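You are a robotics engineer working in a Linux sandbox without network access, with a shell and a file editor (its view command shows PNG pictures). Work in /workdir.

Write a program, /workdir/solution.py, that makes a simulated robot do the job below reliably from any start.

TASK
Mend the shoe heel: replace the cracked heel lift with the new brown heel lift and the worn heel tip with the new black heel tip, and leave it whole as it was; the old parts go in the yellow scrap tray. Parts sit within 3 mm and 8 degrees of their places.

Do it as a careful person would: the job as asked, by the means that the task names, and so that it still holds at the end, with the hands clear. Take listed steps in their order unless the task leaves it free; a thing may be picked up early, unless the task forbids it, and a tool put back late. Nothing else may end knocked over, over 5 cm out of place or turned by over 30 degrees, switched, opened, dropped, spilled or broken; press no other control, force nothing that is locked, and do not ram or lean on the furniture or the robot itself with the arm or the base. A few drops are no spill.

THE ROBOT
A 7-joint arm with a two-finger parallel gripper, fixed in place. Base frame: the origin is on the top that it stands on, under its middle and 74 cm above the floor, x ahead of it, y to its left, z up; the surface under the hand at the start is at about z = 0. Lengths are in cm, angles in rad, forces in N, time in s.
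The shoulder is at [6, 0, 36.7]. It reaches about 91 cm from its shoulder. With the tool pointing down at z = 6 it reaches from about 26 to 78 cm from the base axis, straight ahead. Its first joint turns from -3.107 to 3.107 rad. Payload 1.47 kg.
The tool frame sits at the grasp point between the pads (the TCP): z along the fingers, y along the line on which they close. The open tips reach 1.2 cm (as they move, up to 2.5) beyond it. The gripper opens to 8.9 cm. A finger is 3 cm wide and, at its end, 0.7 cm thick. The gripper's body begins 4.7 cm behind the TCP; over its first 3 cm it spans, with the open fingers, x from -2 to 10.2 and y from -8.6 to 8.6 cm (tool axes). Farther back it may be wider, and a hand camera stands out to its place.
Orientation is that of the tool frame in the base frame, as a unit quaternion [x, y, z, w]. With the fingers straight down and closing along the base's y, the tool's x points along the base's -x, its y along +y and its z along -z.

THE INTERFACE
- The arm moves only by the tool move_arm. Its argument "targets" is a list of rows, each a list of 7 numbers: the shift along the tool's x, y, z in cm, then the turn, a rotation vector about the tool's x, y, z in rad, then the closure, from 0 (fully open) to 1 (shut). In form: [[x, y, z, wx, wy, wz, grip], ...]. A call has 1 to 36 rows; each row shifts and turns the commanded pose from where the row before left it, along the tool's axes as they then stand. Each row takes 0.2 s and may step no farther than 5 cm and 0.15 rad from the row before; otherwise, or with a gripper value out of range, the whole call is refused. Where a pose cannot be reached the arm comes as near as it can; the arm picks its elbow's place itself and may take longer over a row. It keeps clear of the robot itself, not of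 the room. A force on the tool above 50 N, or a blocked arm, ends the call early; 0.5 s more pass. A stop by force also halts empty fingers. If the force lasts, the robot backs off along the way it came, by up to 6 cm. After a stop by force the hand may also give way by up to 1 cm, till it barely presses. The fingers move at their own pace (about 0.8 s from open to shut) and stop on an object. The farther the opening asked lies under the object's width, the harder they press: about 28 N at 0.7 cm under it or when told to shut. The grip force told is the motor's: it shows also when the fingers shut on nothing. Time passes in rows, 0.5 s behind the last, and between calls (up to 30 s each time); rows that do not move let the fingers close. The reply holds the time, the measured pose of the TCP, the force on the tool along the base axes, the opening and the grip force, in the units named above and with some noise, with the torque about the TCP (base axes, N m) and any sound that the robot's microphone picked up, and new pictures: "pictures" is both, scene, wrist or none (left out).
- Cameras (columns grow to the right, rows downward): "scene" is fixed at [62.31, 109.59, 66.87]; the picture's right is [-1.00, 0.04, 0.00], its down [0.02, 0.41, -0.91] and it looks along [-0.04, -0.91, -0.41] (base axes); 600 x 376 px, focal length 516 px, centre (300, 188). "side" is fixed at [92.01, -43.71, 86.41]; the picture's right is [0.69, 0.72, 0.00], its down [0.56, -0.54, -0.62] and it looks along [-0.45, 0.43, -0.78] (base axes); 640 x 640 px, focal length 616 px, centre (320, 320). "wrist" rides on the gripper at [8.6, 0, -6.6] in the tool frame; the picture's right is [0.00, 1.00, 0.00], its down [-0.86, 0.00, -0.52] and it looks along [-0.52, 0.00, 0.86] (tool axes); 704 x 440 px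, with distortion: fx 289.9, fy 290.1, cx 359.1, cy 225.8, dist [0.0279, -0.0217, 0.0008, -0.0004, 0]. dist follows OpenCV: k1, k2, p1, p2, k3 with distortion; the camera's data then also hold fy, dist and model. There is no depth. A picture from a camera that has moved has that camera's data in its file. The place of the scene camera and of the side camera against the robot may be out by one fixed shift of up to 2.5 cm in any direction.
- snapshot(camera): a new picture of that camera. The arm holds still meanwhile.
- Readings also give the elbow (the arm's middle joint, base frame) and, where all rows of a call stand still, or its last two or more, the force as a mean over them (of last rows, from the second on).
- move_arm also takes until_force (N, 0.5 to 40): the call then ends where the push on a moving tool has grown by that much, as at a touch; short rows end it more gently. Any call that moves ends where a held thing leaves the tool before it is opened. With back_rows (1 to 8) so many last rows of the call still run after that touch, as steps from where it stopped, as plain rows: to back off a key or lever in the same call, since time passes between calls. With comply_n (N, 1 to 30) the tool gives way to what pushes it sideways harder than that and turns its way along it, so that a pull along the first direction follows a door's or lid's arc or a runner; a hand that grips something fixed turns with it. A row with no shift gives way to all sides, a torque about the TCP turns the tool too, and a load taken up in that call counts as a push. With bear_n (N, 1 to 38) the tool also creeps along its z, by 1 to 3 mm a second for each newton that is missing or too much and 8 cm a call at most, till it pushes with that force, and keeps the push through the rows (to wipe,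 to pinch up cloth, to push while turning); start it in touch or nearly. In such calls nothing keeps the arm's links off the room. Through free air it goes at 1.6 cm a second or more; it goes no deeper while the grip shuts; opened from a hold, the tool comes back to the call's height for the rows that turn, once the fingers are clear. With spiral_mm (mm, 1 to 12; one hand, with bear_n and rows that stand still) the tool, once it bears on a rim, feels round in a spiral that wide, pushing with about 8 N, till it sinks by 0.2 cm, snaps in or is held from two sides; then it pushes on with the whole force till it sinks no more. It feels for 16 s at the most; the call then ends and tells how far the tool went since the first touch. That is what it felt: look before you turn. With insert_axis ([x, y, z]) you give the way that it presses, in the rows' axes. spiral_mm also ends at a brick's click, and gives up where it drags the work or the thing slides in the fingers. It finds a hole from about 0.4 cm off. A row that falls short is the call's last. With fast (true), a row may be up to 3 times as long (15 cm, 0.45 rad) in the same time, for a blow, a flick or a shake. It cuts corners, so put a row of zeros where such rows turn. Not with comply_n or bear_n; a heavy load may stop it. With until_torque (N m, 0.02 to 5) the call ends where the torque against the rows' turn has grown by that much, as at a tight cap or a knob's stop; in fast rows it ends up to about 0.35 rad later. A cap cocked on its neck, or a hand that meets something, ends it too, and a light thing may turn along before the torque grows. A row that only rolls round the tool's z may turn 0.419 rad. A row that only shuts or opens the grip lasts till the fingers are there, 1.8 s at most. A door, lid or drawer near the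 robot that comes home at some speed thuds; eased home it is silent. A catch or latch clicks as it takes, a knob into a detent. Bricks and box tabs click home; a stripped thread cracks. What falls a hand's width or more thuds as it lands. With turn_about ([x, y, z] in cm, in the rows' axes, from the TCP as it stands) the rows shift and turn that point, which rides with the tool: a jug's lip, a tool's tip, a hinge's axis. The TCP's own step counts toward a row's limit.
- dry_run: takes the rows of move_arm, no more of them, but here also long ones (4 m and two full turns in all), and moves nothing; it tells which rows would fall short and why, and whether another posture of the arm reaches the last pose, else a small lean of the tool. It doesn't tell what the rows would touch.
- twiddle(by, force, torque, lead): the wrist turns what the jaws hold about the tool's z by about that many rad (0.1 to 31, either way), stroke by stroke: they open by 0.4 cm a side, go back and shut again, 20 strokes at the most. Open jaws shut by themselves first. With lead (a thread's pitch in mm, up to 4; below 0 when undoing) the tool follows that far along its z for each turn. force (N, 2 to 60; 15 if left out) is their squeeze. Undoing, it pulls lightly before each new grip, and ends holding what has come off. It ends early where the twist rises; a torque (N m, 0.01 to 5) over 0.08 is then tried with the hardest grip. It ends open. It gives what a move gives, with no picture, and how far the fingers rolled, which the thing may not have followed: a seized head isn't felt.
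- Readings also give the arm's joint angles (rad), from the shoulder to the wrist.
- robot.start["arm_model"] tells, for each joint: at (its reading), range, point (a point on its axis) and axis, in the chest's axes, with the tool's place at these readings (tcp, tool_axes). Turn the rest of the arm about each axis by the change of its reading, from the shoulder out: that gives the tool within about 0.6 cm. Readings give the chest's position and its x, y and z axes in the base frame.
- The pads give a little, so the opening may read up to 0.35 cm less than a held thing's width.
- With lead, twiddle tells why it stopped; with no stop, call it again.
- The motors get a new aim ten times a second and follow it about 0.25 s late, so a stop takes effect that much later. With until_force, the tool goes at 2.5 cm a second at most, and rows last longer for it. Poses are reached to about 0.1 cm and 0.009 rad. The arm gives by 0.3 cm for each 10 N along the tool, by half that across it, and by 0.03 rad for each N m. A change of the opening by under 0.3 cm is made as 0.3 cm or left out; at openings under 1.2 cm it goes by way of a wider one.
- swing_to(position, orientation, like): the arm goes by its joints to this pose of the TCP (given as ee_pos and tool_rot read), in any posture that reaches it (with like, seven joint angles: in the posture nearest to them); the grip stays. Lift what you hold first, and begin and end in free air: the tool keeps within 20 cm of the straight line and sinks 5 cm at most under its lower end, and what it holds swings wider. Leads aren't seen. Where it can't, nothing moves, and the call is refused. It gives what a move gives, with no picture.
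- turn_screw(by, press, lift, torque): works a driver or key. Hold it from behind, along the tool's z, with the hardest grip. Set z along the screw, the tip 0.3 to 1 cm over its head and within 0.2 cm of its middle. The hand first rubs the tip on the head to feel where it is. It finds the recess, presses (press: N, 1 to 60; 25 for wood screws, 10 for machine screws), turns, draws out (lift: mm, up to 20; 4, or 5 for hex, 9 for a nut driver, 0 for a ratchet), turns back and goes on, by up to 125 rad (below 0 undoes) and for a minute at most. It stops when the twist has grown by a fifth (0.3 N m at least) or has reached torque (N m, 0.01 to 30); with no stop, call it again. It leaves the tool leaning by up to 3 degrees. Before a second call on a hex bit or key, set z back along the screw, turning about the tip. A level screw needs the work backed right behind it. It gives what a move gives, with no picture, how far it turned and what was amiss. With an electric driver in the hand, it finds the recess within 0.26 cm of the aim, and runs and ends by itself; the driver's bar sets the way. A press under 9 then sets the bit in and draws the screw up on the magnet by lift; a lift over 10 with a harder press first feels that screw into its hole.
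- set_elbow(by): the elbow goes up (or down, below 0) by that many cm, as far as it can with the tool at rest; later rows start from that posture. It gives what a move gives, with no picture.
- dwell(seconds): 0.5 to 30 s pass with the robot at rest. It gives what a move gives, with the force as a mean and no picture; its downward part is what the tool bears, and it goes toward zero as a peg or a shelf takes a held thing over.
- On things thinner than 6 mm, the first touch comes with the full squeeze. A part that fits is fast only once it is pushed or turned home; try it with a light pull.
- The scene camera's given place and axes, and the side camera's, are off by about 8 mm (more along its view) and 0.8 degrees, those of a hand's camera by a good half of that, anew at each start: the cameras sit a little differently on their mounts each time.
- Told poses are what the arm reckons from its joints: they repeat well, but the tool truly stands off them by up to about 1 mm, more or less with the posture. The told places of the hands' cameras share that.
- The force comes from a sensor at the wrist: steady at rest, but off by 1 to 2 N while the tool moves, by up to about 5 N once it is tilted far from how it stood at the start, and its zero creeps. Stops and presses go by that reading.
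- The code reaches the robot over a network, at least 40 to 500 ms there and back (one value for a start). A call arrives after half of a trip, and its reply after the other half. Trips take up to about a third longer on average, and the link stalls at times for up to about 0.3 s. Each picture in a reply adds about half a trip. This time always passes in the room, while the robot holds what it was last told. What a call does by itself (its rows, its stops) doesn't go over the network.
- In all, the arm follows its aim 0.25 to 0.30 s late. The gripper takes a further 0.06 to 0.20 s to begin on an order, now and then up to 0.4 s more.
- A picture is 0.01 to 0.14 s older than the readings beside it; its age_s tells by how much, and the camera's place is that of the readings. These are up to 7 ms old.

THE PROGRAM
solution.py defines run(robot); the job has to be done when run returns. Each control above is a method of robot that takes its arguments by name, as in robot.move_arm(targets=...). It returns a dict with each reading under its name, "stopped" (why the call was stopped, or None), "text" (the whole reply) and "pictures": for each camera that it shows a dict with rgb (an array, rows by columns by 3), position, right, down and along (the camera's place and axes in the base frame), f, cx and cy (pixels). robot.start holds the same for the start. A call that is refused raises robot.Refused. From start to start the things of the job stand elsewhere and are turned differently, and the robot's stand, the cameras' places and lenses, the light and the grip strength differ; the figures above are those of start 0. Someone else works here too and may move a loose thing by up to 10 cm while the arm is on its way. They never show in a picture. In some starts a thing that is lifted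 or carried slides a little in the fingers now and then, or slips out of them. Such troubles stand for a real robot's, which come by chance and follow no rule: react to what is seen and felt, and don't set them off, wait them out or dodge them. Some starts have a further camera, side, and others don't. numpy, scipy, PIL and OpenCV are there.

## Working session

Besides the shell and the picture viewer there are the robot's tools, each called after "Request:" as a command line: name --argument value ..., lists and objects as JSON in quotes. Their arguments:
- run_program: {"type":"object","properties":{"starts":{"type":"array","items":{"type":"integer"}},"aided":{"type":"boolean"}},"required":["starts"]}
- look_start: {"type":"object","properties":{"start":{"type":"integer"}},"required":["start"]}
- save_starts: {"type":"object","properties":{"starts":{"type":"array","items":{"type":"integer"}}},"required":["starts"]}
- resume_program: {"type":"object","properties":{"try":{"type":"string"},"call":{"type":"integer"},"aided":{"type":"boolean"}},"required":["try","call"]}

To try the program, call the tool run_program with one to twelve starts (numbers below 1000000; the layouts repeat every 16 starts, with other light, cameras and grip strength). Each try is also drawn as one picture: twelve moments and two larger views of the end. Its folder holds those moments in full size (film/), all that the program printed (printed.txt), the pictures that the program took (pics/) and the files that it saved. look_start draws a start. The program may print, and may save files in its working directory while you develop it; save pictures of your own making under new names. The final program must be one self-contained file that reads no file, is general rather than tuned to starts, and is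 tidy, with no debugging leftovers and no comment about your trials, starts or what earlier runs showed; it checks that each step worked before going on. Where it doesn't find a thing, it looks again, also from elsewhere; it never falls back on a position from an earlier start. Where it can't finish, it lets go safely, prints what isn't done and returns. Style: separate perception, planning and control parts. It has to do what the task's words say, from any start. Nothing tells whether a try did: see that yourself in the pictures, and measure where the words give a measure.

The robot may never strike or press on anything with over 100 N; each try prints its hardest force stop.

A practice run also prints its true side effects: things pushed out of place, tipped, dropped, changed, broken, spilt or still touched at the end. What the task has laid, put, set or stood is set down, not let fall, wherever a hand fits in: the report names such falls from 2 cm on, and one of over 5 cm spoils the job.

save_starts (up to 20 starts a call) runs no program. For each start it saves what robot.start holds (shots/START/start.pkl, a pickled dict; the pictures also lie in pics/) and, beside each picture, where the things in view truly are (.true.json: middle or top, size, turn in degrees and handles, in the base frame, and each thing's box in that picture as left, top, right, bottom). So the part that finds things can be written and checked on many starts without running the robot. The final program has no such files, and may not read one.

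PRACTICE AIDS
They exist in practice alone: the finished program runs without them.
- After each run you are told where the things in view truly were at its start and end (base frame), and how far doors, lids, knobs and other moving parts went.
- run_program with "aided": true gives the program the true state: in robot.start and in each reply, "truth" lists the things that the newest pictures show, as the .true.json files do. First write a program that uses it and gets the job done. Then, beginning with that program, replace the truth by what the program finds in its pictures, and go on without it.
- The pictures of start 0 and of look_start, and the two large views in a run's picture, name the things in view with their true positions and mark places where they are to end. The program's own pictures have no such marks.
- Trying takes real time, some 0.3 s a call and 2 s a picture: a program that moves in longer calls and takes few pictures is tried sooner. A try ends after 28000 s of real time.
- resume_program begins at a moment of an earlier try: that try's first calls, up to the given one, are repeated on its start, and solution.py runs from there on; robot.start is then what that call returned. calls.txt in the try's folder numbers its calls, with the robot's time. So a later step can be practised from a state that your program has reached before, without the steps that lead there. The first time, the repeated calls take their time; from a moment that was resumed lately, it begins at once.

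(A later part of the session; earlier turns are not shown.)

```bash
cd /workdir; cat src/p3_fit.py src/p4_room.py
```

```text
def edge_field(view, grid):
    """Colour edges of a view on a level grid: their strength (0 to 1) times the cos and sin of twice
    their normal's direction, the brightness slope along x and y, and where the grid is in sight."""
    step = grid[0, 1, 0] - grid[0, 0, 0]
    image, seen = view.read(view.log, view.project(grid))
    image = cv2.GaussianBlur(image, (0, 0), max(0.1 / step, 0.6))
    dy, dx = np.gradient(image, step, axis=(0, 1))
    xx, yy, xy = (dx * dx).mean(axis=-1), (dy * dy).mean(axis=-1), (dx * dy).mean(axis=-1)
    size = np.sqrt(xx + yy) + 1e-6
    weight = seen / (size * (size + 0.25))
    return weight * (xx - yy), weight * 2 * xy, dx.sum(axis=-1), dy.sum(axis=-1), seen


def find_outlines(views, part, foot, centre, half, yaws=None, step=0.15, count=1):
    """The level poses, with their scores and the best first, at which the part's silhouette lies on
    edges in the views. The part's underside is at the height `foot`."""
    bins = 36
    margin = int(np.ceil(3.8 / step))
    low = level_grid(centre, half + margin * step, step, foot)
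    evidence = np.zeros((bins,) + low.shape[:2], np.float32)
    weight = np.zeros_like(evidence)
    for view in views:
        bottom, top = edge_field(view, low), edge_field(view, low + THICKNESS * UP)
        towards = (view.origin - low).astype(np.float32)
        for k in range(bins):
            angle = 2 * np.pi * k / bins
            side_shows = part.dark & (towards @ heading(angle).astype(np.float32) > 0)
            cos, sin, dx, dy, seen = (np.where(side_shows, b, t) for b, t in zip(bottom, top))
            aligned = cos * np.cos(2 * angle) + sin * np.sin(2 * angle)
            against = part.dark & (dx * np.cos(angle) + dy * np.sin(angle) < 0)
            evidence[k] += np.where(against, 0.25 * aligned, aligned)
            weight[k] += seen
    evidence /= np.maximum(weight, 1)

    size = low.shape[0] - 2 * margin
    best, best_yaw = np.full((size, size), -1.0, np.float32), np.zeros((size, size))
    for yaw in np.radians(np.arange(0, 360, 7.5)) if yaws is None else yaws:
        cells = np.round(part.outline @ about_z(yaw).T / step).astype(int) + margin
        kinds = np.round((part.facing + yaw) * bins / (2 * np.pi)).astype(int) % bins
        score = sum(evidence[k, r:r + size, c:c + size] for k, (c, r, _) in zip(kinds, cells)) / len(cells)
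        best_yaw[score > best] = yaw
        best = np.maximum(best, score)

    found = []
    for _ in range(count):
        row, column = np.unravel_index(best.argmax(), best.shape)
        found.append((np.array([*low[row + margin, column + margin, :2], best_yaw[row, column]]),
                      float(best[row, column])))
        cv2.circle(best, (int(column), int(row)), int(2.5 / step), -1.0, -1)
    return found


@dataclass
class Fit:
    """Where a part is: the middle of its underside, its axes, and how well the pictures agree."""
    foot: np.ndarray
    axes: np.ndarray
    support: float = 0.0        # share of the outline in sight that lies on an edge
    in_sight: float = 0.0       # share of the outline that is in sight

    @property
    def pose(self):
        return np.array([self.foot[0], self.foot[1], np.arctan2(self.axes[1, 0], self.axes[0, 0])])

    def carry(self, points):
        return np.asarray(points, float) @ self.axes.T + self.foot

    def moved(self, change):
        """Shifted along its own axes, then turned about them."""
        return Fit(self.carry(change[:3]), self.axes @ Rotation.from_rotvec(change[3:]).as_matrix())


def level_fit(pose, foot):
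    return Fit(at_height(pose, foot), about_z(pose[2]))


class Outline:
    """A part's predicted outline in one view, and the edges that the picture has across it."""

    def __init__(self, view, part, fit, mount, span, holes):
        self.view = view
        self.points, normals = part.outline.copy(), np.array([heading(a) for a in part.facing])
        eye = (view.camera(mount)[0] - fit.foot) @ fit.axes
        side_shows = part.dark & (((eye - self.points) * normals).sum(axis=1) > 0)
        self.points[~side_shows, 2] = THICKNESS
        ring = np.array([heading(a) for a in np.arange(8) * np.pi / 4])
        for x in HOLE_PLACES if holes else ():
            self.points = np.r_[self.points, HOLE_RADIUS * ring + (x, 0.0, THICKNESS)]
            normals = np.r_[normals, ring]
        dark_inside = part.dark | (np.arange(len(normals)) >= len(part.outline))

        self.pixels = view.project(fit.carry(self.points), mount)
        ahead, outside = (view.project(fit.carry(self.points + 0.05 * way), mount) - self.pixels
                          for way in (np.cross(UP, normals), normals))
        along = ahead / np.linalg.norm(ahead, axis=1, keepdims=True)
        outside -= along * (outside * along).sum(axis=1, keepdims=True)
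        self.across = outside / np.linalg.norm(outside, axis=1, keepdims=True)

        steps = int(max(span * np.linalg.norm(outside, axis=1).max() / 0.05, 2.0) * 2) + 1
        offsets = np.arange(-steps - 1, steps + 2) / 2
        line = self.pixels[:, None] + offsets[:, None] * self.across[:, None]
        profile = sum(view.read(view.smooth, line + k * along[:, None])[0] for k in (-1.4, 0.0, 1.4)) / 3
        change = profile[:, 2:] - profile[:, :-2]
        self.offsets = offsets[1:-1]
        self.slope = np.linalg.norm(change, axis=-1)
        self.strength = self.slope / (profile[:, 1:-1].mean(axis=-1) + 30)
        self.strength[dark_inside[:, None] & (change.sum(axis=-1) < 0)] *= 0.2
        self.in_sight = view.read(view.smooth, line[:, steps - 3:steps + 6])[1].all(axis=1)

    def shifts(self, fit, mount):
        """How far outward, in pixels, each point moves if the part and the camera stand like this."""
        return ((self.view.project(fit.carry(self.points), mount) - self.pixels) * self.across).sum(axis=1)

    def agreement(self, shifts):
        """For each row of shifts, the summed edge strength that the outline would then lie on."""
        columns = np.clip(np.round(2 * (shifts - self.offsets[0])).astype(int), 0, len(self.offsets) - 1)
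        return np.sqrt(self.strength)[np.arange(len(self.points)), columns] @ self.in_sight

    def edges(self):
        """The offset of the best edge near each point, and whether there is one."""
        inner, offsets = self.slope[:, 1:-1], self.offsets[1:-1]
        peaks = (inner >= self.slope[:, :-2]) & (inner > self.slope[:, 2:])
        merit = peaks * self.strength[:, 1:-1] / (1 + (offsets / 1.5) ** 2)
        rows, pick = np.arange(len(inner)), merit.argmax(axis=1)
        before, at, after = (self.slope[rows, pick + k] for k in range(3))
        offset = offsets[pick] + 0.25 * (before - after) / np.minimum(before - 2 * at + after, -1e-6)
        found = self.in_sight & peaks[rows, pick] & (self.strength[rows, pick + 1] > 0.035)
        return np.where(found, offset, 0.0), found


def play(along=1.0, across=1.0, height=0.0, pitch=0.0, turn=0.2):
    """How far a part may stand from a guess: along its own axes, then about them."""
    return np.array([along, across, height, 0.0, pitch, turn])


def settle(views, part, guess, leeway, holes):
    """The pose near a guess at which the part's outline agrees best with the views' edges."""
    steps = np.array([0.06, 0.06, 0.12, 1.0, 1.0, 0.025])
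    counts = np.minimum(leeway / steps * (1, 1, 2, 0, 0, 1), (6, 6, 4, 0, 0, 4)).astype(int)
    trials = steps * list(product(*(range(-count, count + 1) for count in counts)))
    score = 0.0
    for view in views:
        outline = Outline(view, part, guess, None, 0.8, holes)
        score += outline.agreement(trials @ [outline.shifts(guess.moved(0.01 * e), None) / 0.01 for e in np.eye(6)])
    return guess.moved(trials[np.argmax(score * (1 - 0.4 * trials[:, 2] ** 2))])


def fit_part(views, part, guess, leeway, holes=False, mount_error=np.zeros(6), sightings=None):
    """Fits the part's outline to the edges in the views. `leeway` and `mount_error` tell how far off
    the guess and the hand camera's told place may be; the latter is then corrected too. `sightings`
    are fits to the single views, to begin from where these disagree."""
    spread = np.r_[leeway, mount_error]
    free = spread > 0
    mount = views[0].mount

    def unpack(values):
        change = np.zeros(12)
        change[free] = values * spread[free]
        return guess.moved(change[:6]), mount + change[6:]

    def misses(values):
        fit, trial = unpack(values)
        return np.concatenate([outline.shifts(fit, trial) for outline in outlines]) - offsets

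    values = np.zeros(free.sum())
    starts, trial = sightings or [settle(views, part, guess, leeway, holes)] * len(views), mount
    for softness in ((1000.0, 2.0, 1.0), (1.0, 0.7), (0.7, 0.5)):
        outlines = [Outline(view, part, start, trial, 0.1, holes) for view, start in zip(views, starts)]
        offsets, found = map(np.concatenate, zip(*(outline.edges() for outline in outlines)))
        for soft in softness:
            weights = found / np.sqrt(1 + (misses(values) / soft) ** 2)
            values = least_squares(lambda v: np.r_[weights * misses(v), v], values, method="lm").x
        fit, trial = unpack(values)
        starts = [fit] * len(views)
    in_sight = np.concatenate([outline.in_sight for outline in outlines])
    fit.support = float((found & (np.abs(misses(values)) < 1.0)).sum() / max(in_sight.sum(), 1))
    fit.in_sight = float(in_sight.mean())
    mount[:] = trial
    return fit


def convincing(part, fit):
    """The holes confirm a lift even where a shadow blurs much of its outline."""
    return fit.in_sight > 0.3 and fit.support > (0.4 if part.has_holes else 0.6)


def appearance(view, fit, table):
    """A part's top against the table: brightness, redness, yellowness, how much lighter the place of
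    wear is, and how strongly the places of the holes stand out. None if it is not in sight."""
    face = level_grid((0.0, 0.0), 2.0, 0.1, THICKNESS).reshape(-1, 3)
    face = face[np.hypot(np.maximum(face[:, 0], 0.0), face[:, 1]) < 1.9]
    colour, seen = view.colour_at(fit.carry(face))
    if seen.mean() < 0.8:
        return None
    light = colour[:, 0]
    wear = np.median(light[np.hypot(face[:, 0] - 1.0, face[:, 1]) < 0.9]) - np.median(light[face[:, 0] < -0.6])
    holes = []
    for x in HOLE_PLACES:
        radius = np.hypot(face[:, 0] - x, face[:, 1])
        rim = np.median(light[(radius > 0.45) & (radius < 0.7)])
        holes.append(np.percentile(np.abs(light[radius < 0.3] - rim), 80))
    return np.array([*(np.median(colour[seen], axis=0) - table), wear, np.mean(holes)])


def identify(views, fit, table):
    """Which part shows at a fitted place, or None."""
    looks = [look for look in (appearance(view, fit, table) for view in views) if look is not None]
    if not looks:
        return None
    light, red, yellow, wear, holes = np.median(looks, axis=0)
    if red > 0.15 and yellow < red + 0.02 and light < -0.25:
        return BROWN
    if abs(red) > 0.12 or abs(yellow) > 0.3:
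        return None
    if wear > 0.27:
        return WORN
    if yellow > 0.02 and light > -0.55 and holes > 0.15:
        return CREAM
    if yellow < 0.02 and light < -0.05 and holes > 0.2:
        return CRACKED
    if yellow < 0.02 and light < -0.6:
        return BLACK
    return None


def find_parts(views, table, heel, tray, centre, half):
    """The loose parts that lie level on the table or in the tray near a point, as {part: fit}."""
    step = 0.2 if half > 15 else 0.15
    candidates = [(score, shape, pose) for shape in (BROWN, CREAM)
                  for pose, score in find_outlines(views, shape, 0.15, centre, half + 1.5, step=step, count=6)
                  if np.abs(pose[:2] - centre[:2]).max() < half and score > (0.65 if on_plate(pose, heel) else 0.45)]
    found = {}
    for _, shape, pose in sorted(candidates, key=lambda candidate: -candidate[0]):
        if any(apart(fit.foot, pose) < 3.0 for fit in found.values()):
            continue
        floor = floor_under(pose, heel, tray)
        fit = fit_part(views, shape, level_fit(pose, floor), play(height=0.2))
        part = identify(views, fit, table)
        if part is not None and part not in found:
            fit = fit_part(views, part, level_fit(fit.pose, floor), play(), part.has_holes)
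            if convincing(part, fit):
                found[part] = fit
    return found


def find_heel_tip(view, rough):
    """The worn tip in one view from a camera whose place is not yet corrected, or None."""
    yaws = rough[2] + np.radians(np.arange(-15, 16, 3))
    trials = [(find_outlines([view], WORN, foot, rough, 3.0, yaws, step=0.1)[0], foot)
              for foot in HEEL_TOP - THICKNESS + np.linspace(-1.2, 1.2, 7)]
    (pose, score), foot = max(trials, key=lambda trial: trial[0][1])
    fit = fit_part([view], WORN, level_fit(pose, foot), play(height=0.25))
    return fit if score > 0.55 and fit.support > 0.65 else None


def calibrate(views, sightings, top):
    """Corrects the hand camera's place from views of the worn tip, and gives the tip's fit."""
    views[0].mount[:] = 0.0
    return fit_part(views, WORN, level_fit(sightings[0].pose, top - THICKNESS), play(height=0.03),
                    mount_error=(0.3, 0.3, 0.4, 0.006, 0.006, 0.006), sightings=sightings)


def find_near(view, part, expected, holes):
    """The part in one view, at the height where it is expected and within a centimetre of that place."""
    yaws = expected.pose[2] + np.radians(np.arange(-18, 19, 3))
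    pose, _ = find_outlines([view], part, expected.foot[2], expected.foot, 1.0, yaws, step=0.08)[0]
    fits = [fit_part([view], part, guess, play(), holes) for guess in (expected, level_fit(pose, expected.foot[2]))]
    return max(fits, key=lambda fit: fit.support)


def find_held(view, part, expected):
    """A squarely held part. The pads centre it, so it can only have slid or tipped between them."""
    leeway = play(across=0.12, height=0.12, pitch=0.03, turn=0.02)
    fits = [fit_part([view], part, expected.moved([ahead, 0, 0, 0, 0, 0]), leeway, part.has_holes)
            for ahead in (0.0, -0.6, 0.6)]
    fits = [fit for fit in fits if abs((fit.foot - expected.foot) @ expected.axes[:, 1]) < 0.25]
    best = max(fits, key=lambda fit: fit.support, default=None)
    if best is None or best.support < 0.5:
        return expected
    slide = (best.foot - expected.foot) @ expected.axes * (1, 0, 1)
    return Fit(expected.carry(slide), expected.axes, best.support, best.in_sight)


def hide_shoe(view, heel):
    for start, end in zip(SHOE[:-1], SHOE[1:]):
        view.hide(place([(x, side * (half + 0.2), z) for x, half, *heights in (start, end)
                         for side in (1, -1) for z in heights], heel))
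    view.hide(place(np.r_[BROWN.outline + 9 * UP, BROWN.outline + HEEL_TOP * UP], heel))


def stereo_points(views):
    """Points of the room, triangulated from features that two views share."""
    sift = cv2.SIFT_create(contrastThreshold=0.02)
    features = [sift.detectAndCompute(cv2.cvtColor(view.rgb, cv2.COLOR_RGB2GRAY), view.clear) for view in views]
    points = [np.zeros((0, 3))]
    for i, j in combinations(range(len(views)), 2):
        (keys_i, codes_i), (keys_j, codes_j) = features[i], features[j]
        base = views[j].origin - views[i].origin
        if min(len(keys_i), len(keys_j)) < 2 or np.linalg.norm(base) < 5:
            continue
        pairs = [first for first, second in cv2.BFMatcher().knnMatch(codes_i, codes_j, k=2)
                 if first.distance < 0.75 * second.distance]
        if not pairs:
            continue
        a = views[i].rays([keys_i[pair.queryIdx].pt for pair in pairs])
        b = views[j].rays([keys_j[pair.trainIdx].pt for pair in pairs])
        normal = np.cross(a, b)
        sine = np.maximum(np.linalg.norm(normal, axis=1), 1e-6)
        along_a = (np.cross(base, b) * normal).sum(axis=1) / sine ** 2
        along_b = (np.cross(base, a) * normal).sum(axis=1) / sine ** 2
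        good = (np.abs(normal @ base) / sine < 0.3) & (sine > 0.05) & (np.minimum(along_a, along_b) > 10)
        points.append((views[i].origin + along_a[:, None] * a)[good])
    return np.concatenate(points)


def find_board(views, heel):
    """Points that cover the largest flat thing standing on the table, such as the leaflet."""
    points = stereo_points(views)
    local = unplace(points, heel)
    on_shoe = (np.abs(local[:, 1]) < 6) & (np.abs(local[:, 0] + 10) < 15)
    points = points[(points[:, 2] > 2) & (points[:, 2] < 32) & ~on_shoe & (np.hypot(*points[:, :2].T) > 22)]
    best = np.zeros((0, 3))
    if len(points) >= 3:
        for a, b, c in points[np.random.default_rng(0).integers(len(points), size=(500, 3))]:
            normal = np.cross(b - a, c - a)
            size = np.linalg.norm(normal)
            if size > 10 and abs(normal[2]) < 0.85 * size:
                near = points[np.abs((points - a) @ normal) < 0.6 * size]
                best = max(best, near, key=len)
    if len(best) < 12:
        return np.zeros((0, 3))
    middle = np.median(best, axis=0)
    best = best[np.linalg.norm(best - middle, axis=1) < 30]
    normal = np.linalg.svd(best - best.mean(axis=0), full_matrices=False)[2][2]
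    sideways = np.cross(UP, normal) / np.hypot(*normal[:2])
    upward = np.cross(normal, sideways)
    across, height = (best - middle) @ sideways, best[:, 2]
    u, z = np.meshgrid(np.arange(across.min() - 3, across.max() + 3.5), np.arange(0, max(height.max() + 3, 27)))
    return middle + np.outer(u, sideways) + np.outer((z - middle[2]) / upward[2], upward)


class TableTop:
    """Where the table top is round a point, and which spots of it are bare."""

    def __init__(self, views, colour, centre):
        step = 0.5
        grid = level_grid(centre, 40.0, step, 0.0)
        votes, count = np.zeros(grid.shape[:2]), np.zeros(grid.shape[:2])
        for view in views:
            shown, seen = view.colour_at(grid)
            tint = shown - colour
            votes += seen & (np.hypot(tint[..., 1], tint[..., 2]) < 0.075) & (tint[..., 0] > -0.6)
            count += seen
        alike = ((votes >= 2) & (votes > 0.7 * count)).astype(np.uint8)
        _, labels = cv2.connectedComponents(alike)
        around = labels[(np.linalg.norm(grid - at_height(centre, 0.0), axis=-1) < 18) & (alike > 0)]
        bare = labels == (np.bincount(around).argmax() if len(around) else -1)
        depth = cv2.distanceTransform(np.pad(bare, 1).astype(np.uint8), cv2.DIST_L2, 5)[1:-1, 1:-1]
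        self.spots = grid[::4, ::4].reshape(-1, 3)
        self.bare_radius = step * depth[::4, ::4].ravel()
        self.outline = cv2.convexHull(np.r_[grid[bare][:, :2], [centre[:2]]].astype(np.float32))

    def inside(self, point):
        """How far a point lies within the table's edges."""
        return cv2.pointPolygonTest(self.outline, (float(point[0]), float(point[1])), True)
```

```bash
cd /workdir; cat src/p5_plan.py src/p6_arm.py
```

```text
# ==================================================================================================
# Planning
# ==================================================================================================

TRAVEL_HEIGHT = 19.0            # of the TCP: a held part clears the shoe
SURVEY_HEIGHT = 36.0
TIP_GAP = 0.15                  # between the fingertips and what the gripped part lies on
GRIP_SHIFT = 0.7                # the pads sit this far towards the flat end, on the straight sides


@dataclass
class Hand:
    """A pose of the tool, and the opening that goes with it."""
    tcp: np.ndarray
    yaw: float
    lean: float = 0.0
    opening: float = FULL_OPENING

    @property
    def axes(self):
        return tool_axes(self.yaw, self.lean)

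    def shifted(self, offset):
        return Hand(self.tcp + offset, self.yaw, self.lean, self.opening)

    def backed(self, rise):
        """Drawn back along the fingers until it stands `rise` higher."""
        return self.shifted(-self.axes[:, 2] * rise / np.cos(self.lean))

    def raised_to(self, z):
        return self.backed(z - self.tcp[2])

    def tip_height(self, opening):
        """Height of the fingertips' lowest corner."""
        return self.tcp[2] - finger_reach(opening) * np.cos(self.lean) - 1.5 * abs(np.sin(self.lean))


@dataclass
class Grip:
    """A held part, and its fit in the tool's axes."""
    part: Part
    foot: np.ndarray
    axes: np.ndarray

    @classmethod
    def of(cls, part, fit, tcp, axes):
        return cls(part, (fit.foot - tcp) @ axes, axes.T @ fit.axes)

    def fit(self, tcp, axes):
        return Fit(tcp + axes @ self.foot, axes @ self.axes)

    def hand_for(self, pose, foot, lean=0.0, opening=FULL_OPENING):
        """The tool pose that brings the part to a level pose with its underside at `foot`."""
        yaw = pose[2] - self.fit(np.zeros(3), tool_axes(0.0, lean)).pose[2]
        return Hand(at_height(pose, foot) - tool_axes(yaw, lean) @ self.foot, yaw, lean, opening)


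def with_margin(points, margin):
    """Points as obstacles: rows of x, y, z and the distance to keep from each."""
    return np.c_[points, np.full(len(points), margin)]


def shoe_points(heel):
    points = []
    for x in np.arange(SHOE[0, 0], SHOE[-1, 0], 0.5):
        half, top, under = shoe_profile(x)
        points += [(x, y, top) for y in np.linspace(-half, half, 9)]
        points += [(x, y, z) for y in (-half, half) for z in np.arange(under, top, 0.8)]
    points += [(x, y, z) for x, y, _ in BROWN.outline for z in np.linspace(10.0, HEEL_TOP, 5)]
    start, end, half, height = PLATE
    points += list(product(np.linspace(start, end, 29), np.linspace(-half, half, 20), [height]))
    points += [((start + end) / 2, 0.0, z) + 2.6 * heading(a) for a in np.arange(0, 6.2, 0.3) for z in range(1, 6)]
    return place(points, heel)


def tray_points(tray):
    x, y = TRAY_HALF
    rim = [(u, side * y) for u in np.linspace(-x, x, 27) for side in (1, -1)]
    rim += [(side * x, v) for v in np.linspace(-y, y, 35) for side in (1, -1)]
    return place([(u, v, z) for u, v in rim for z in (1.0, TRAY_RIM)], tray)


def part_points(part, fit):
    return fit.carry(np.r_[part.outline, 0.5 * part.outline[::3]] + THICKNESS * UP)


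def clearance(hand, obstacles):
    """Least gap between the obstacles and the space that the gripper sweeps as it comes along its
    fingers to the pose."""
    inner, reach = hand.opening / 2, finger_reach(hand.opening - 1.2)
    # Boxes in the tool's axes, open to the back: x from, x to, |y| from, |y| to, front.
    boxes = np.array([(-1.5, 1.5, inner - 0.6, inner + 0.75, reach),
                      (-1.5, 1.5, inner - 0.6, inner + 1.35, reach - 1.0),
                      (-1.5, 1.5, -1.0, inner + 1.8, -1.5),
                      (-1.2, 1.2, -1.0, inner + 3.2, -3.0),
                      (-1.2, 1.2, -1.0, min(inner + 4.7, 8.7), -4.3),
                      (-2.4, 2.4, -1.0, 5.1, -4.6),
                      (-3.2, 3.2, -1.0, 5.1, -7.5),
                      (-3.8, 3.8, -1.0, 5.1, -11.5),
                      (-5.7, 0.0, -1.6, 1.6, -7.9),
                      (7.2, 11.2, -1.4, 1.4, -6.3),
                      (0.0, 7.2, -1.4, 1.4, -8.5),
                      (-5.5, 5.5, -5.5, 5.5, -15.0),
                      (-12.0, 12.0, -12.0, 12.0, -20.0)], np.float32)[:, :, None]
    near = obstacles[np.hypot(*(obstacles[:, :2] - hand.tcp[:2]).T) < 16 + obstacles[:, 2] / 2]
    x, y, z = ((near[:, :3] - hand.tcp) @ hand.axes).T.astype(np.float32)
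    y = np.abs(y)
    gaps = np.stack([np.maximum(boxes[:, 0] - x, x - boxes[:, 1]), np.maximum(boxes[:, 2] - y, y - boxes[:, 3]),
                     z - boxes[:, 4]])
    distance = np.sqrt((np.maximum(gaps, 0) ** 2).sum(axis=0)) + np.minimum(gaps.max(axis=0), 0)
    return float(np.min(distance - near[:, 3], initial=10.0))


def spare_reach(hand):
    """How much farther the arm could stretch at this pose."""
    fingers = hand.axes[:, 2]
    wrist = hand.tcp - 24.7 * fingers - SHOULDER
    outward = wrist - (wrist @ fingers) * fingers
    return 64.9 - np.linalg.norm(wrist - 7.6 * outward / np.linalg.norm(outward))


def reachable(hand):
    """Whether the arm reaches the pose, and the way down to it."""
    return (min(spare_reach(hand), spare_reach(hand.raised_to(TRAVEL_HEIGHT))) > 0.7
            and np.hypot(*hand.tcp[:2]) > 28.5 and abs(wrap(bearing(hand.tcp) - hand.yaw)) < 2.95)


def within_reach(hand, spare=1.5):
    """The pose itself, or the nearest one towards the shoulder or away from it that the arm reaches."""
    outward = heading(bearing(hand.tcp))
    hand = hand.shifted(outward * max(27.0 + 2 * spare - np.hypot(*hand.tcp[:2]), 0.0))
    for _ in range(5):
        hand = hand.shifted(-outward * max(spare - spare_reach(hand), 0.0))
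    return hand


def fits_in(hand, obstacles, gap):
    return reachable(hand) and clearance(hand, obstacles) > gap


def passing_height(start, end, board):
    """The height at which the hand goes from one point to another: over the board, if it is near."""
    tall = board[board[:, 2] > TRAVEL_HEIGHT - 6, :2]
    gap = min(np.linalg.norm(tall - point[:2], axis=1).min(initial=99.0) for point in np.linspace(start, end, 15))
    return TRAVEL_HEIGHT if gap > 13.0 else board[:, 2].max() + 5.0


def square_grasp(part, fit):
    """Across the part's width with the camera at its flat end: the grip that suits the heel."""
    yaw = fit.pose[2] + np.pi
    height = TIP_GAP + finger_reach(part.width)
    return Hand(fit.foot + GRIP_SHIFT * heading(yaw) + height * UP, yaw, 0.0, part.width + 1.2)


def pinch_pose(part, fit, turn, lean=0.0, slide=0.0):
    """A pinch with the camera turned from the part's round end, and the pads slid towards the camera."""
    yaw = fit.pose[2] + turn
    outline = part.outline @ fit.axes.T
    along, across = outline @ heading(yaw), outline @ heading(yaw + np.pi / 2)
    under_pads = across[np.abs(along - slide) < 2.0]
    width = np.ptp(under_pads)
    middle = fit.foot + slide * heading(yaw) + (under_pads.max() - width / 2) * heading(yaw + np.pi / 2)
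    hand = Hand(middle, yaw, lean, width + 1.0)
    hand = hand.shifted(-hand.axes @ (-1.65 * lean, 0.0, finger_reach(width)))
    return hand.shifted((fit.foot[2] + TIP_GAP - hand.tip_height(width)) * UP)


def plan_grasp(part, fit, obstacles, want_square, may_lean):
    """A grasp of a loose part and whether it is the square one; (None, False) if there is none.
    Leaning fingers ride up a slanted edge, so they only close along the part's own axes."""
    square = square_grasp(part, fit)
    if fits_in(square, obstacles, 0.25 if want_square else 0.8):
        return square, True
    styles = [(turn, 0) for turn in range(0, 360, 10)]
    if may_lean:
        styles += [(axis + off, lean) for axis in (0, 90, 180, 270) for off in (0, 5, -5)
                   for lean in (10, -10, 20, -20, 30, -30)]
    rated = []
    for (turn, lean), slide in product(np.radians(styles), (0.0, 0.5, -0.5)):
        hand = pinch_pose(part, fit, turn, lean, slide)
        if fits_in(hand, obstacles, 0.0):
            doubt = 1.15 * abs(lean) + abs(slide) * (0.2 + abs(lean)) + 0.3 * abs(np.sin(2 * turn))
            rated.append((min(clearance(hand, obstacles), 1.0) - doubt, hand))
    return best_of(rated), False


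def best_of(rated):
    return max(rated, key=lambda entry: entry[0])[1] if rated else None


def pressing_poses(fit, obstacles):
    """Poses with the shut fingertips on a part's top, the best first."""
    rated = []
    for yaw, lean, spot in product(np.radians(range(0, 360, 20)), np.radians((0, 12, -12, 25, -25)),
                                   ((0, 0), (1, 0), (-1, 0), (0, 1), (0, -1))):
        hand = Hand(fit.carry([*spot, THICKNESS]), yaw, lean, 0.0)
        hand = hand.shifted(-hand.axes @ (-1.5 * np.sign(lean), 0.0, finger_reach(0.0)))
        if fits_in(hand, obstacles, 0.1):
            rated.append((min(clearance(hand, obstacles), 1.2) - abs(lean) - 0.3 * np.hypot(*spot), hand))
    return [hand for _, hand in sorted(rated, key=lambda entry: -entry[0])[:40]]


def plan_drag(part, fit, obstacles, table_top):
    """Where to press on a part that cannot be gripped as it lies, and the stroke that slides it
    towards the nearest place where it can; (None, None) if there is none."""
    beside = cKDTree(obstacles[np.abs(obstacles[:, 2] - fit.foot[2] - 1.4) < 1.0, :2])

    def room(point):
        return min(beside.query(point[:2])[0], table_top.inside(point), 3.3)

    presses = pressing_poses(fit, obstacles)
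    for distance, angle in product((2, 4, 6, 8, 11, 14), np.radians(range(0, 360, 15))):
        way = heading(angle)
        goal = Fit(fit.foot + distance * way, fit.axes)
        if (all(room(fit.foot + gone * way) > room(fit.foot) - 0.2 for gone in range(1, distance + 1))
                and any(fits_in(pinch_pose(part, goal, k * np.pi / 2), obstacles, 0.6) for k in range(4))):
            stroke = min(distance + 0.5, 4.0) * way
            for hand in presses:
                if all(fits_in(hand.shifted(share * stroke), obstacles, 0.1) for share in (0.5, 1.0)):
                    return hand, stroke
    return None, None


def plan_parking(grip, hand, table_top, obstacles, heel):
    """The tool pose that lays the held part on bare table, where it can be gripped squarely again."""
    spots, bare = table_top.spots, table_top.bare_radius
    room = cKDTree(obstacles[:, :2]).query(spots[:, :2])[0]
    radius = np.hypot(*spots[:, :2].T)
    merit = np.minimum(bare, 9.0) + np.minimum(room, 10.0) - 0.12 * np.hypot(*(spots[:, :2] - heel[:2]).T)
    usable = np.flatnonzero((bare > 3.5) & (room > 4.0) & (radius > 35) & (radius < 70))
    rated = []
    for count, k in enumerate(sorted(usable, key=lambda k: -merit[k])):
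        for yaw in bearing(spots[k]) + np.radians(np.arange(45, 316, 45)):
            pose = np.array([*spots[k, :2], yaw])
            hands = grip.hand_for(pose, 0.0, hand.lean, hand.opening), square_grasp(grip.part, level_fit(pose, 0.0))
            gap = min(clearance(h, obstacles) if reachable(h) else 0.0 for h in hands)
            if gap > 0.5:
                rated.append((merit[k] + min(gap, 4.0) - 0.3 * abs(wrap(hands[0].yaw - hand.yaw)), hands[0]))
        if rated and count > 25:
            break
    return best_of(rated)


def plan_scrapping(grip, hand, tray, obstacles, contents):
    """The tool pose that lays the held part on the tray's floor, beside what lies there already."""
    rated = []
    for along, turn in product((-3.6, -1.8, 0.0, 1.8, 3.6), np.radians(range(0, 360, 15))):
        spot = place([0.0, along, 0.0], tray)
        target = grip.hand_for([*spot[:2], tray[2] + turn], TRAY_FLOOR, hand.lean, hand.opening)
        if fits_in(target, obstacles, -0.2):
            space = min([apart(spot, fit.foot) - 6.0 for fit in contents], default=abs(along) - 3.0)
            rated.append((min(clearance(target, obstacles), 1.2) + min(space, 0.6)
                          - 0.05 * abs(wrap(target.yaw - hand.yaw)), target))
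    return best_of(rated)


def survey_poses(centre):
    """Two stereo pairs of views that look at a point of the table from opposite sides."""
    outward = bearing(centre)
    return [within_reach(Hand(at_height(centre, SURVEY_HEIGHT) + back * heading(yaw) + out * heading(outward), yaw))
            for yaw in (outward - np.pi / 2, outward + np.pi / 2) for back, out in ((10, -4), (2, 4))]


def viewing_pose(point, height, turn, heel, board):
    """Above a point of the table, with the camera on the side away from the shoe."""
    x = np.clip(unplace(at_height(point, 0.0), heel)[0], SHOE[0, 0] + 4, 0.0)
    away = at_height(point, 0.0) - place([x, 0.0, 0.0], heel)
    outward = bearing(point)
    yaw = outward + np.clip(wrap(np.arctan2(away[1], away[0]) + turn - outward), -2.7, 2.7)
    hand = within_reach(Hand(at_height(point, height) + heading(yaw), yaw))
    while clearance(hand, with_margin(board, 2.0)) < 0:
        hand = within_reach(hand.backed(1.5))
    return hand


# ==================================================================================================
# Control
# ==================================================================================================

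class Dropped(Exception):
    """The held part has left the fingers."""


class Arm:
    """Moves the tool through poses in the base frame, and notices when a held part is lost."""

    def __init__(self, robot):
        self.robot = robot
        self.mount = np.zeros(6)
        self.board = np.zeros((0, 3))   # points on what stands taller than the travelling height
        self.grip, self.held_width = None, 0.0
        self._read(robot.start)
        self.aim, self.aim_axes = self.tcp.copy(), self.axes.copy()
        self.closure = float(np.clip(1 - self.opening / FULL_OPENING, 0, 1))

    def _read(self, reply):
        self.tcp = np.array(reply["ee_pos"], float)
        self.axes = Rotation.from_quat(reply["tool_rot"]).as_matrix()
        self.force = np.array(reply["wrist_force"], float)
        self.opening = float(reply["opening"])
        self.joints = np.array(reply["joint angles"], float)
        self.stopped = reply.get("stopped")
        self.heard = " ".join(line for line in reply.get("text", "").splitlines() if line.startswith("heard"))

    @property
    def hand(self):
        """The commanded pose."""
        closing, fingers = self.aim_axes[:, 1], self.aim_axes[:, 2]
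        yaw = np.arctan2(closing[0], -closing[1])
        return Hand(self.aim.copy(), yaw, np.arctan2(fingers @ heading(yaw), -fingers[2]), self.opening)

    @property
    def held(self):
        """Where the held part is."""
        return self.grip.fit(self.tcp, self.axes)

    def _send(self, rows, **options):
        """Runs rows of shift and turn, and keeps track of the commanded pose."""
        start = self.aim.copy()
        self._read(self.robot.move_arm(targets=[[*map(float, row), self.closure] for row in rows], **options))
        for row in rows:
            self.aim = self.aim + self.aim_axes @ row[:3]
            self.aim_axes = self.aim_axes @ Rotation.from_rotvec(row[3:]).as_matrix()
        way = self.aim - start
        if self.stopped and "on the row" in self.stopped and way @ way > 1e-9:
            self.aim = start + way * ((self.tcp - start) @ way) / (way @ way)
        elif self.stopped:
            self.aim, self.aim_axes = self.tcp.copy(), self.axes.copy()
        if np.linalg.norm(self.force) < 2.5:
            lag = self.tcp - self.aim
            self.aim += lag - np.clip(lag, -0.09, 0.09)
            lag = Rotation.from_matrix(self.axes @ self.aim_axes.T).as_rotvec()
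            self.aim_axes = Rotation.from_rotvec(lag - np.clip(lag, -0.007, 0.007)).as_matrix() @ self.aim_axes
        if self.grip and (self.opening < self.held_width - 0.9 or "left the tool" in (self.stopped or "")):
            raise Dropped

    def move(self, target, step=3.0, guard=None):
        """Goes straight to a pose, turning the way that the last joint allows. False if stopped."""
        now = self.hand
        roll = self.joints[6] + wrap(bearing(now.tcp) - now.yaw - self.joints[6])
        turn = wrap(bearing(target.tcp) - bearing(now.tcp)) - (wrap(bearing(target.tcp) - target.yaw) - roll)
        if abs(wrap(turn)) < 0.3:
            turn = wrap(turn)
        swing = np.hypot(turn, target.lean - now.lean)
        count = max(1, int(np.ceil(max(np.linalg.norm(target.tcp - now.tcp) / step, swing / 0.13) - 1e-6)))
        rows, tcp, axes = [], self.aim, self.aim_axes
        for share in np.arange(1, count + 1) / count:
            ahead = Hand(now.tcp + share * (target.tcp - now.tcp), now.yaw + share * turn,
                         now.lean + share * (target.lean - now.lean))
            ahead = within_reach(ahead, spare=0.3)
            rows.append(np.r_[(ahead.tcp - tcp) @ axes, Rotation.from_matrix(axes.T @ ahead.axes).as_rotvec()])
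            tcp, axes = ahead.tcp, ahead.axes
        rows.append(np.zeros(6))
        options = {} if guard is None else {"until_force": guard}
        for first in range(0, len(rows), 36):
            self._send(rows[first:first + 36], **options)
            if self.stopped:
                return False
        return True

    def shift(self, offset, step=3.0, guard=None):
        return self.move(self.hand.shifted(offset), step, guard)

    def is_at(self, hand):
        return np.linalg.norm(self.tcp - hand.tcp) < 0.35

    def rise(self, height=TRAVEL_HEIGHT):
        """Draws back along the fingers, if the tool is lower than the height."""
        if self.aim[2] < height - 0.3:
            self.move(self.hand.raised_to(height), step=2.0)

    def unwind(self):
        """High over the table, swings the arm into its usual posture, with the elbow on top."""
        hand = within_reach(Hand(at_height(self.aim, SURVEY_HEIGHT), self.hand.yaw), spare=4.0)
        self.move(hand)
        outward = bearing(hand.tcp)
        try:
            self._read(self.robot.swing_to(position=hand.tcp.tolist(),
                                           orientation=Rotation.from_matrix(hand.axes).as_quat().tolist(),
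                                           like=[outward, 0.3, 0.0, 2.0, 0.0, 1.0, wrap(outward - hand.yaw)]))
        except self.robot.Refused:
            return
        self.aim, self.aim_axes = self.tcp.copy(), self.axes.copy()

    def fly(self, target):
        """Goes over everything on the table to a pose that is at least at travelling height."""
        self.rise()
        if abs(self.joints[2]) > 1.5 and not self.grip:
            self.unwind()
        height = passing_height(self.aim, target.tcp, self.board)
        self.rise(height)
        if target.tcp[2] < height - 0.3:
            self.move(within_reach(target.raised_to(height)))
        return self.move(target) and self.is_at(target)

    def travel(self, target):
        """Flies to a pose, or to above it and then down along the fingers, feeling for anything in the
        way. False if it did not get there."""
        above = target.raised_to(max(target.tcp[2], TRAVEL_HEIGHT))
        if not self.fly(above):
            self.unwind()
            if not self.fly(above):
                return False
        return self.is_at(target) or self.move(target, step=0.5, guard=7.0) and self.is_at(target)

    def lower(self, distance, guard):
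        """Sinks gently until something is touched. False if nothing is within the distance."""
        return not self.shift(-distance * UP, step=0.1, guard=guard)

    def feel_round(self):
        """Bears down lightly and circles until the held part sinks in. False if it does not."""
        self._send([np.zeros(6)] * 4, bear_n=10.0, spiral_mm=5.0)
        return bool(self.stopped)

    def open(self, width):
        self.grip = None
        self.closure = float(np.clip(1 - width / FULL_OPENING, 0, 1))
        self._send([np.zeros(6)] * 2)

    def shut(self):
        self.open(0.0)

    def hold(self, grip):
        self.grip, self.held_width = grip, self.opening

    def touch(self, point, yaw):
        """The height of a surface near a point, felt with the shut fingers; None if none is felt."""
        self.shut()
        reach = finger_reach(0.0)
        if not (self.travel(Hand(point + (reach + 1.2) * UP, yaw)) and self.lower(2.4, guard=3.0)):
            return None
        return self.tcp[2] - reach

    def strain(self, sign, limit, sound):
        """Pulls up (sign 1) or presses down (-1) harder step by step, giving way to side forces,
        until the sound is heard or the force falls away. False if the limit comes first."""
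        start, peak = self.aim[2], 0.0
        while abs(self.aim[2] - start) < 3.5:
            load = -sign * self.force[2]
            if load > limit:
                return False
            if peak > 6.0 and load < 0.4 * peak or sign > 0 and load < 3.0 and self.tcp[2] - start > 0.7:
                return True
            peak = max(peak, load)
            aside = np.clip(self.force / 60, -0.15, 0.15) * (np.abs(self.force) > 2.0) * (1, 1, 0)
            finished = self.shift(aside + sign * (0.2 if load < limit - 8 else 0.1) * UP)
            if sound in self.heard:
                return True
            if not finished:
                return False
        return False

    def look(self):
        """A picture from the hand camera, with the fingers marked as hiding what is behind them."""
        view = View(self.robot.snapshot(camera="wrist")["pictures"]["wrist"], self.mount)
        view.hide_fingers(self.tcp, self.axes, self.opening, 0.15 if self.mount.any() else 0.5)
        return view
```

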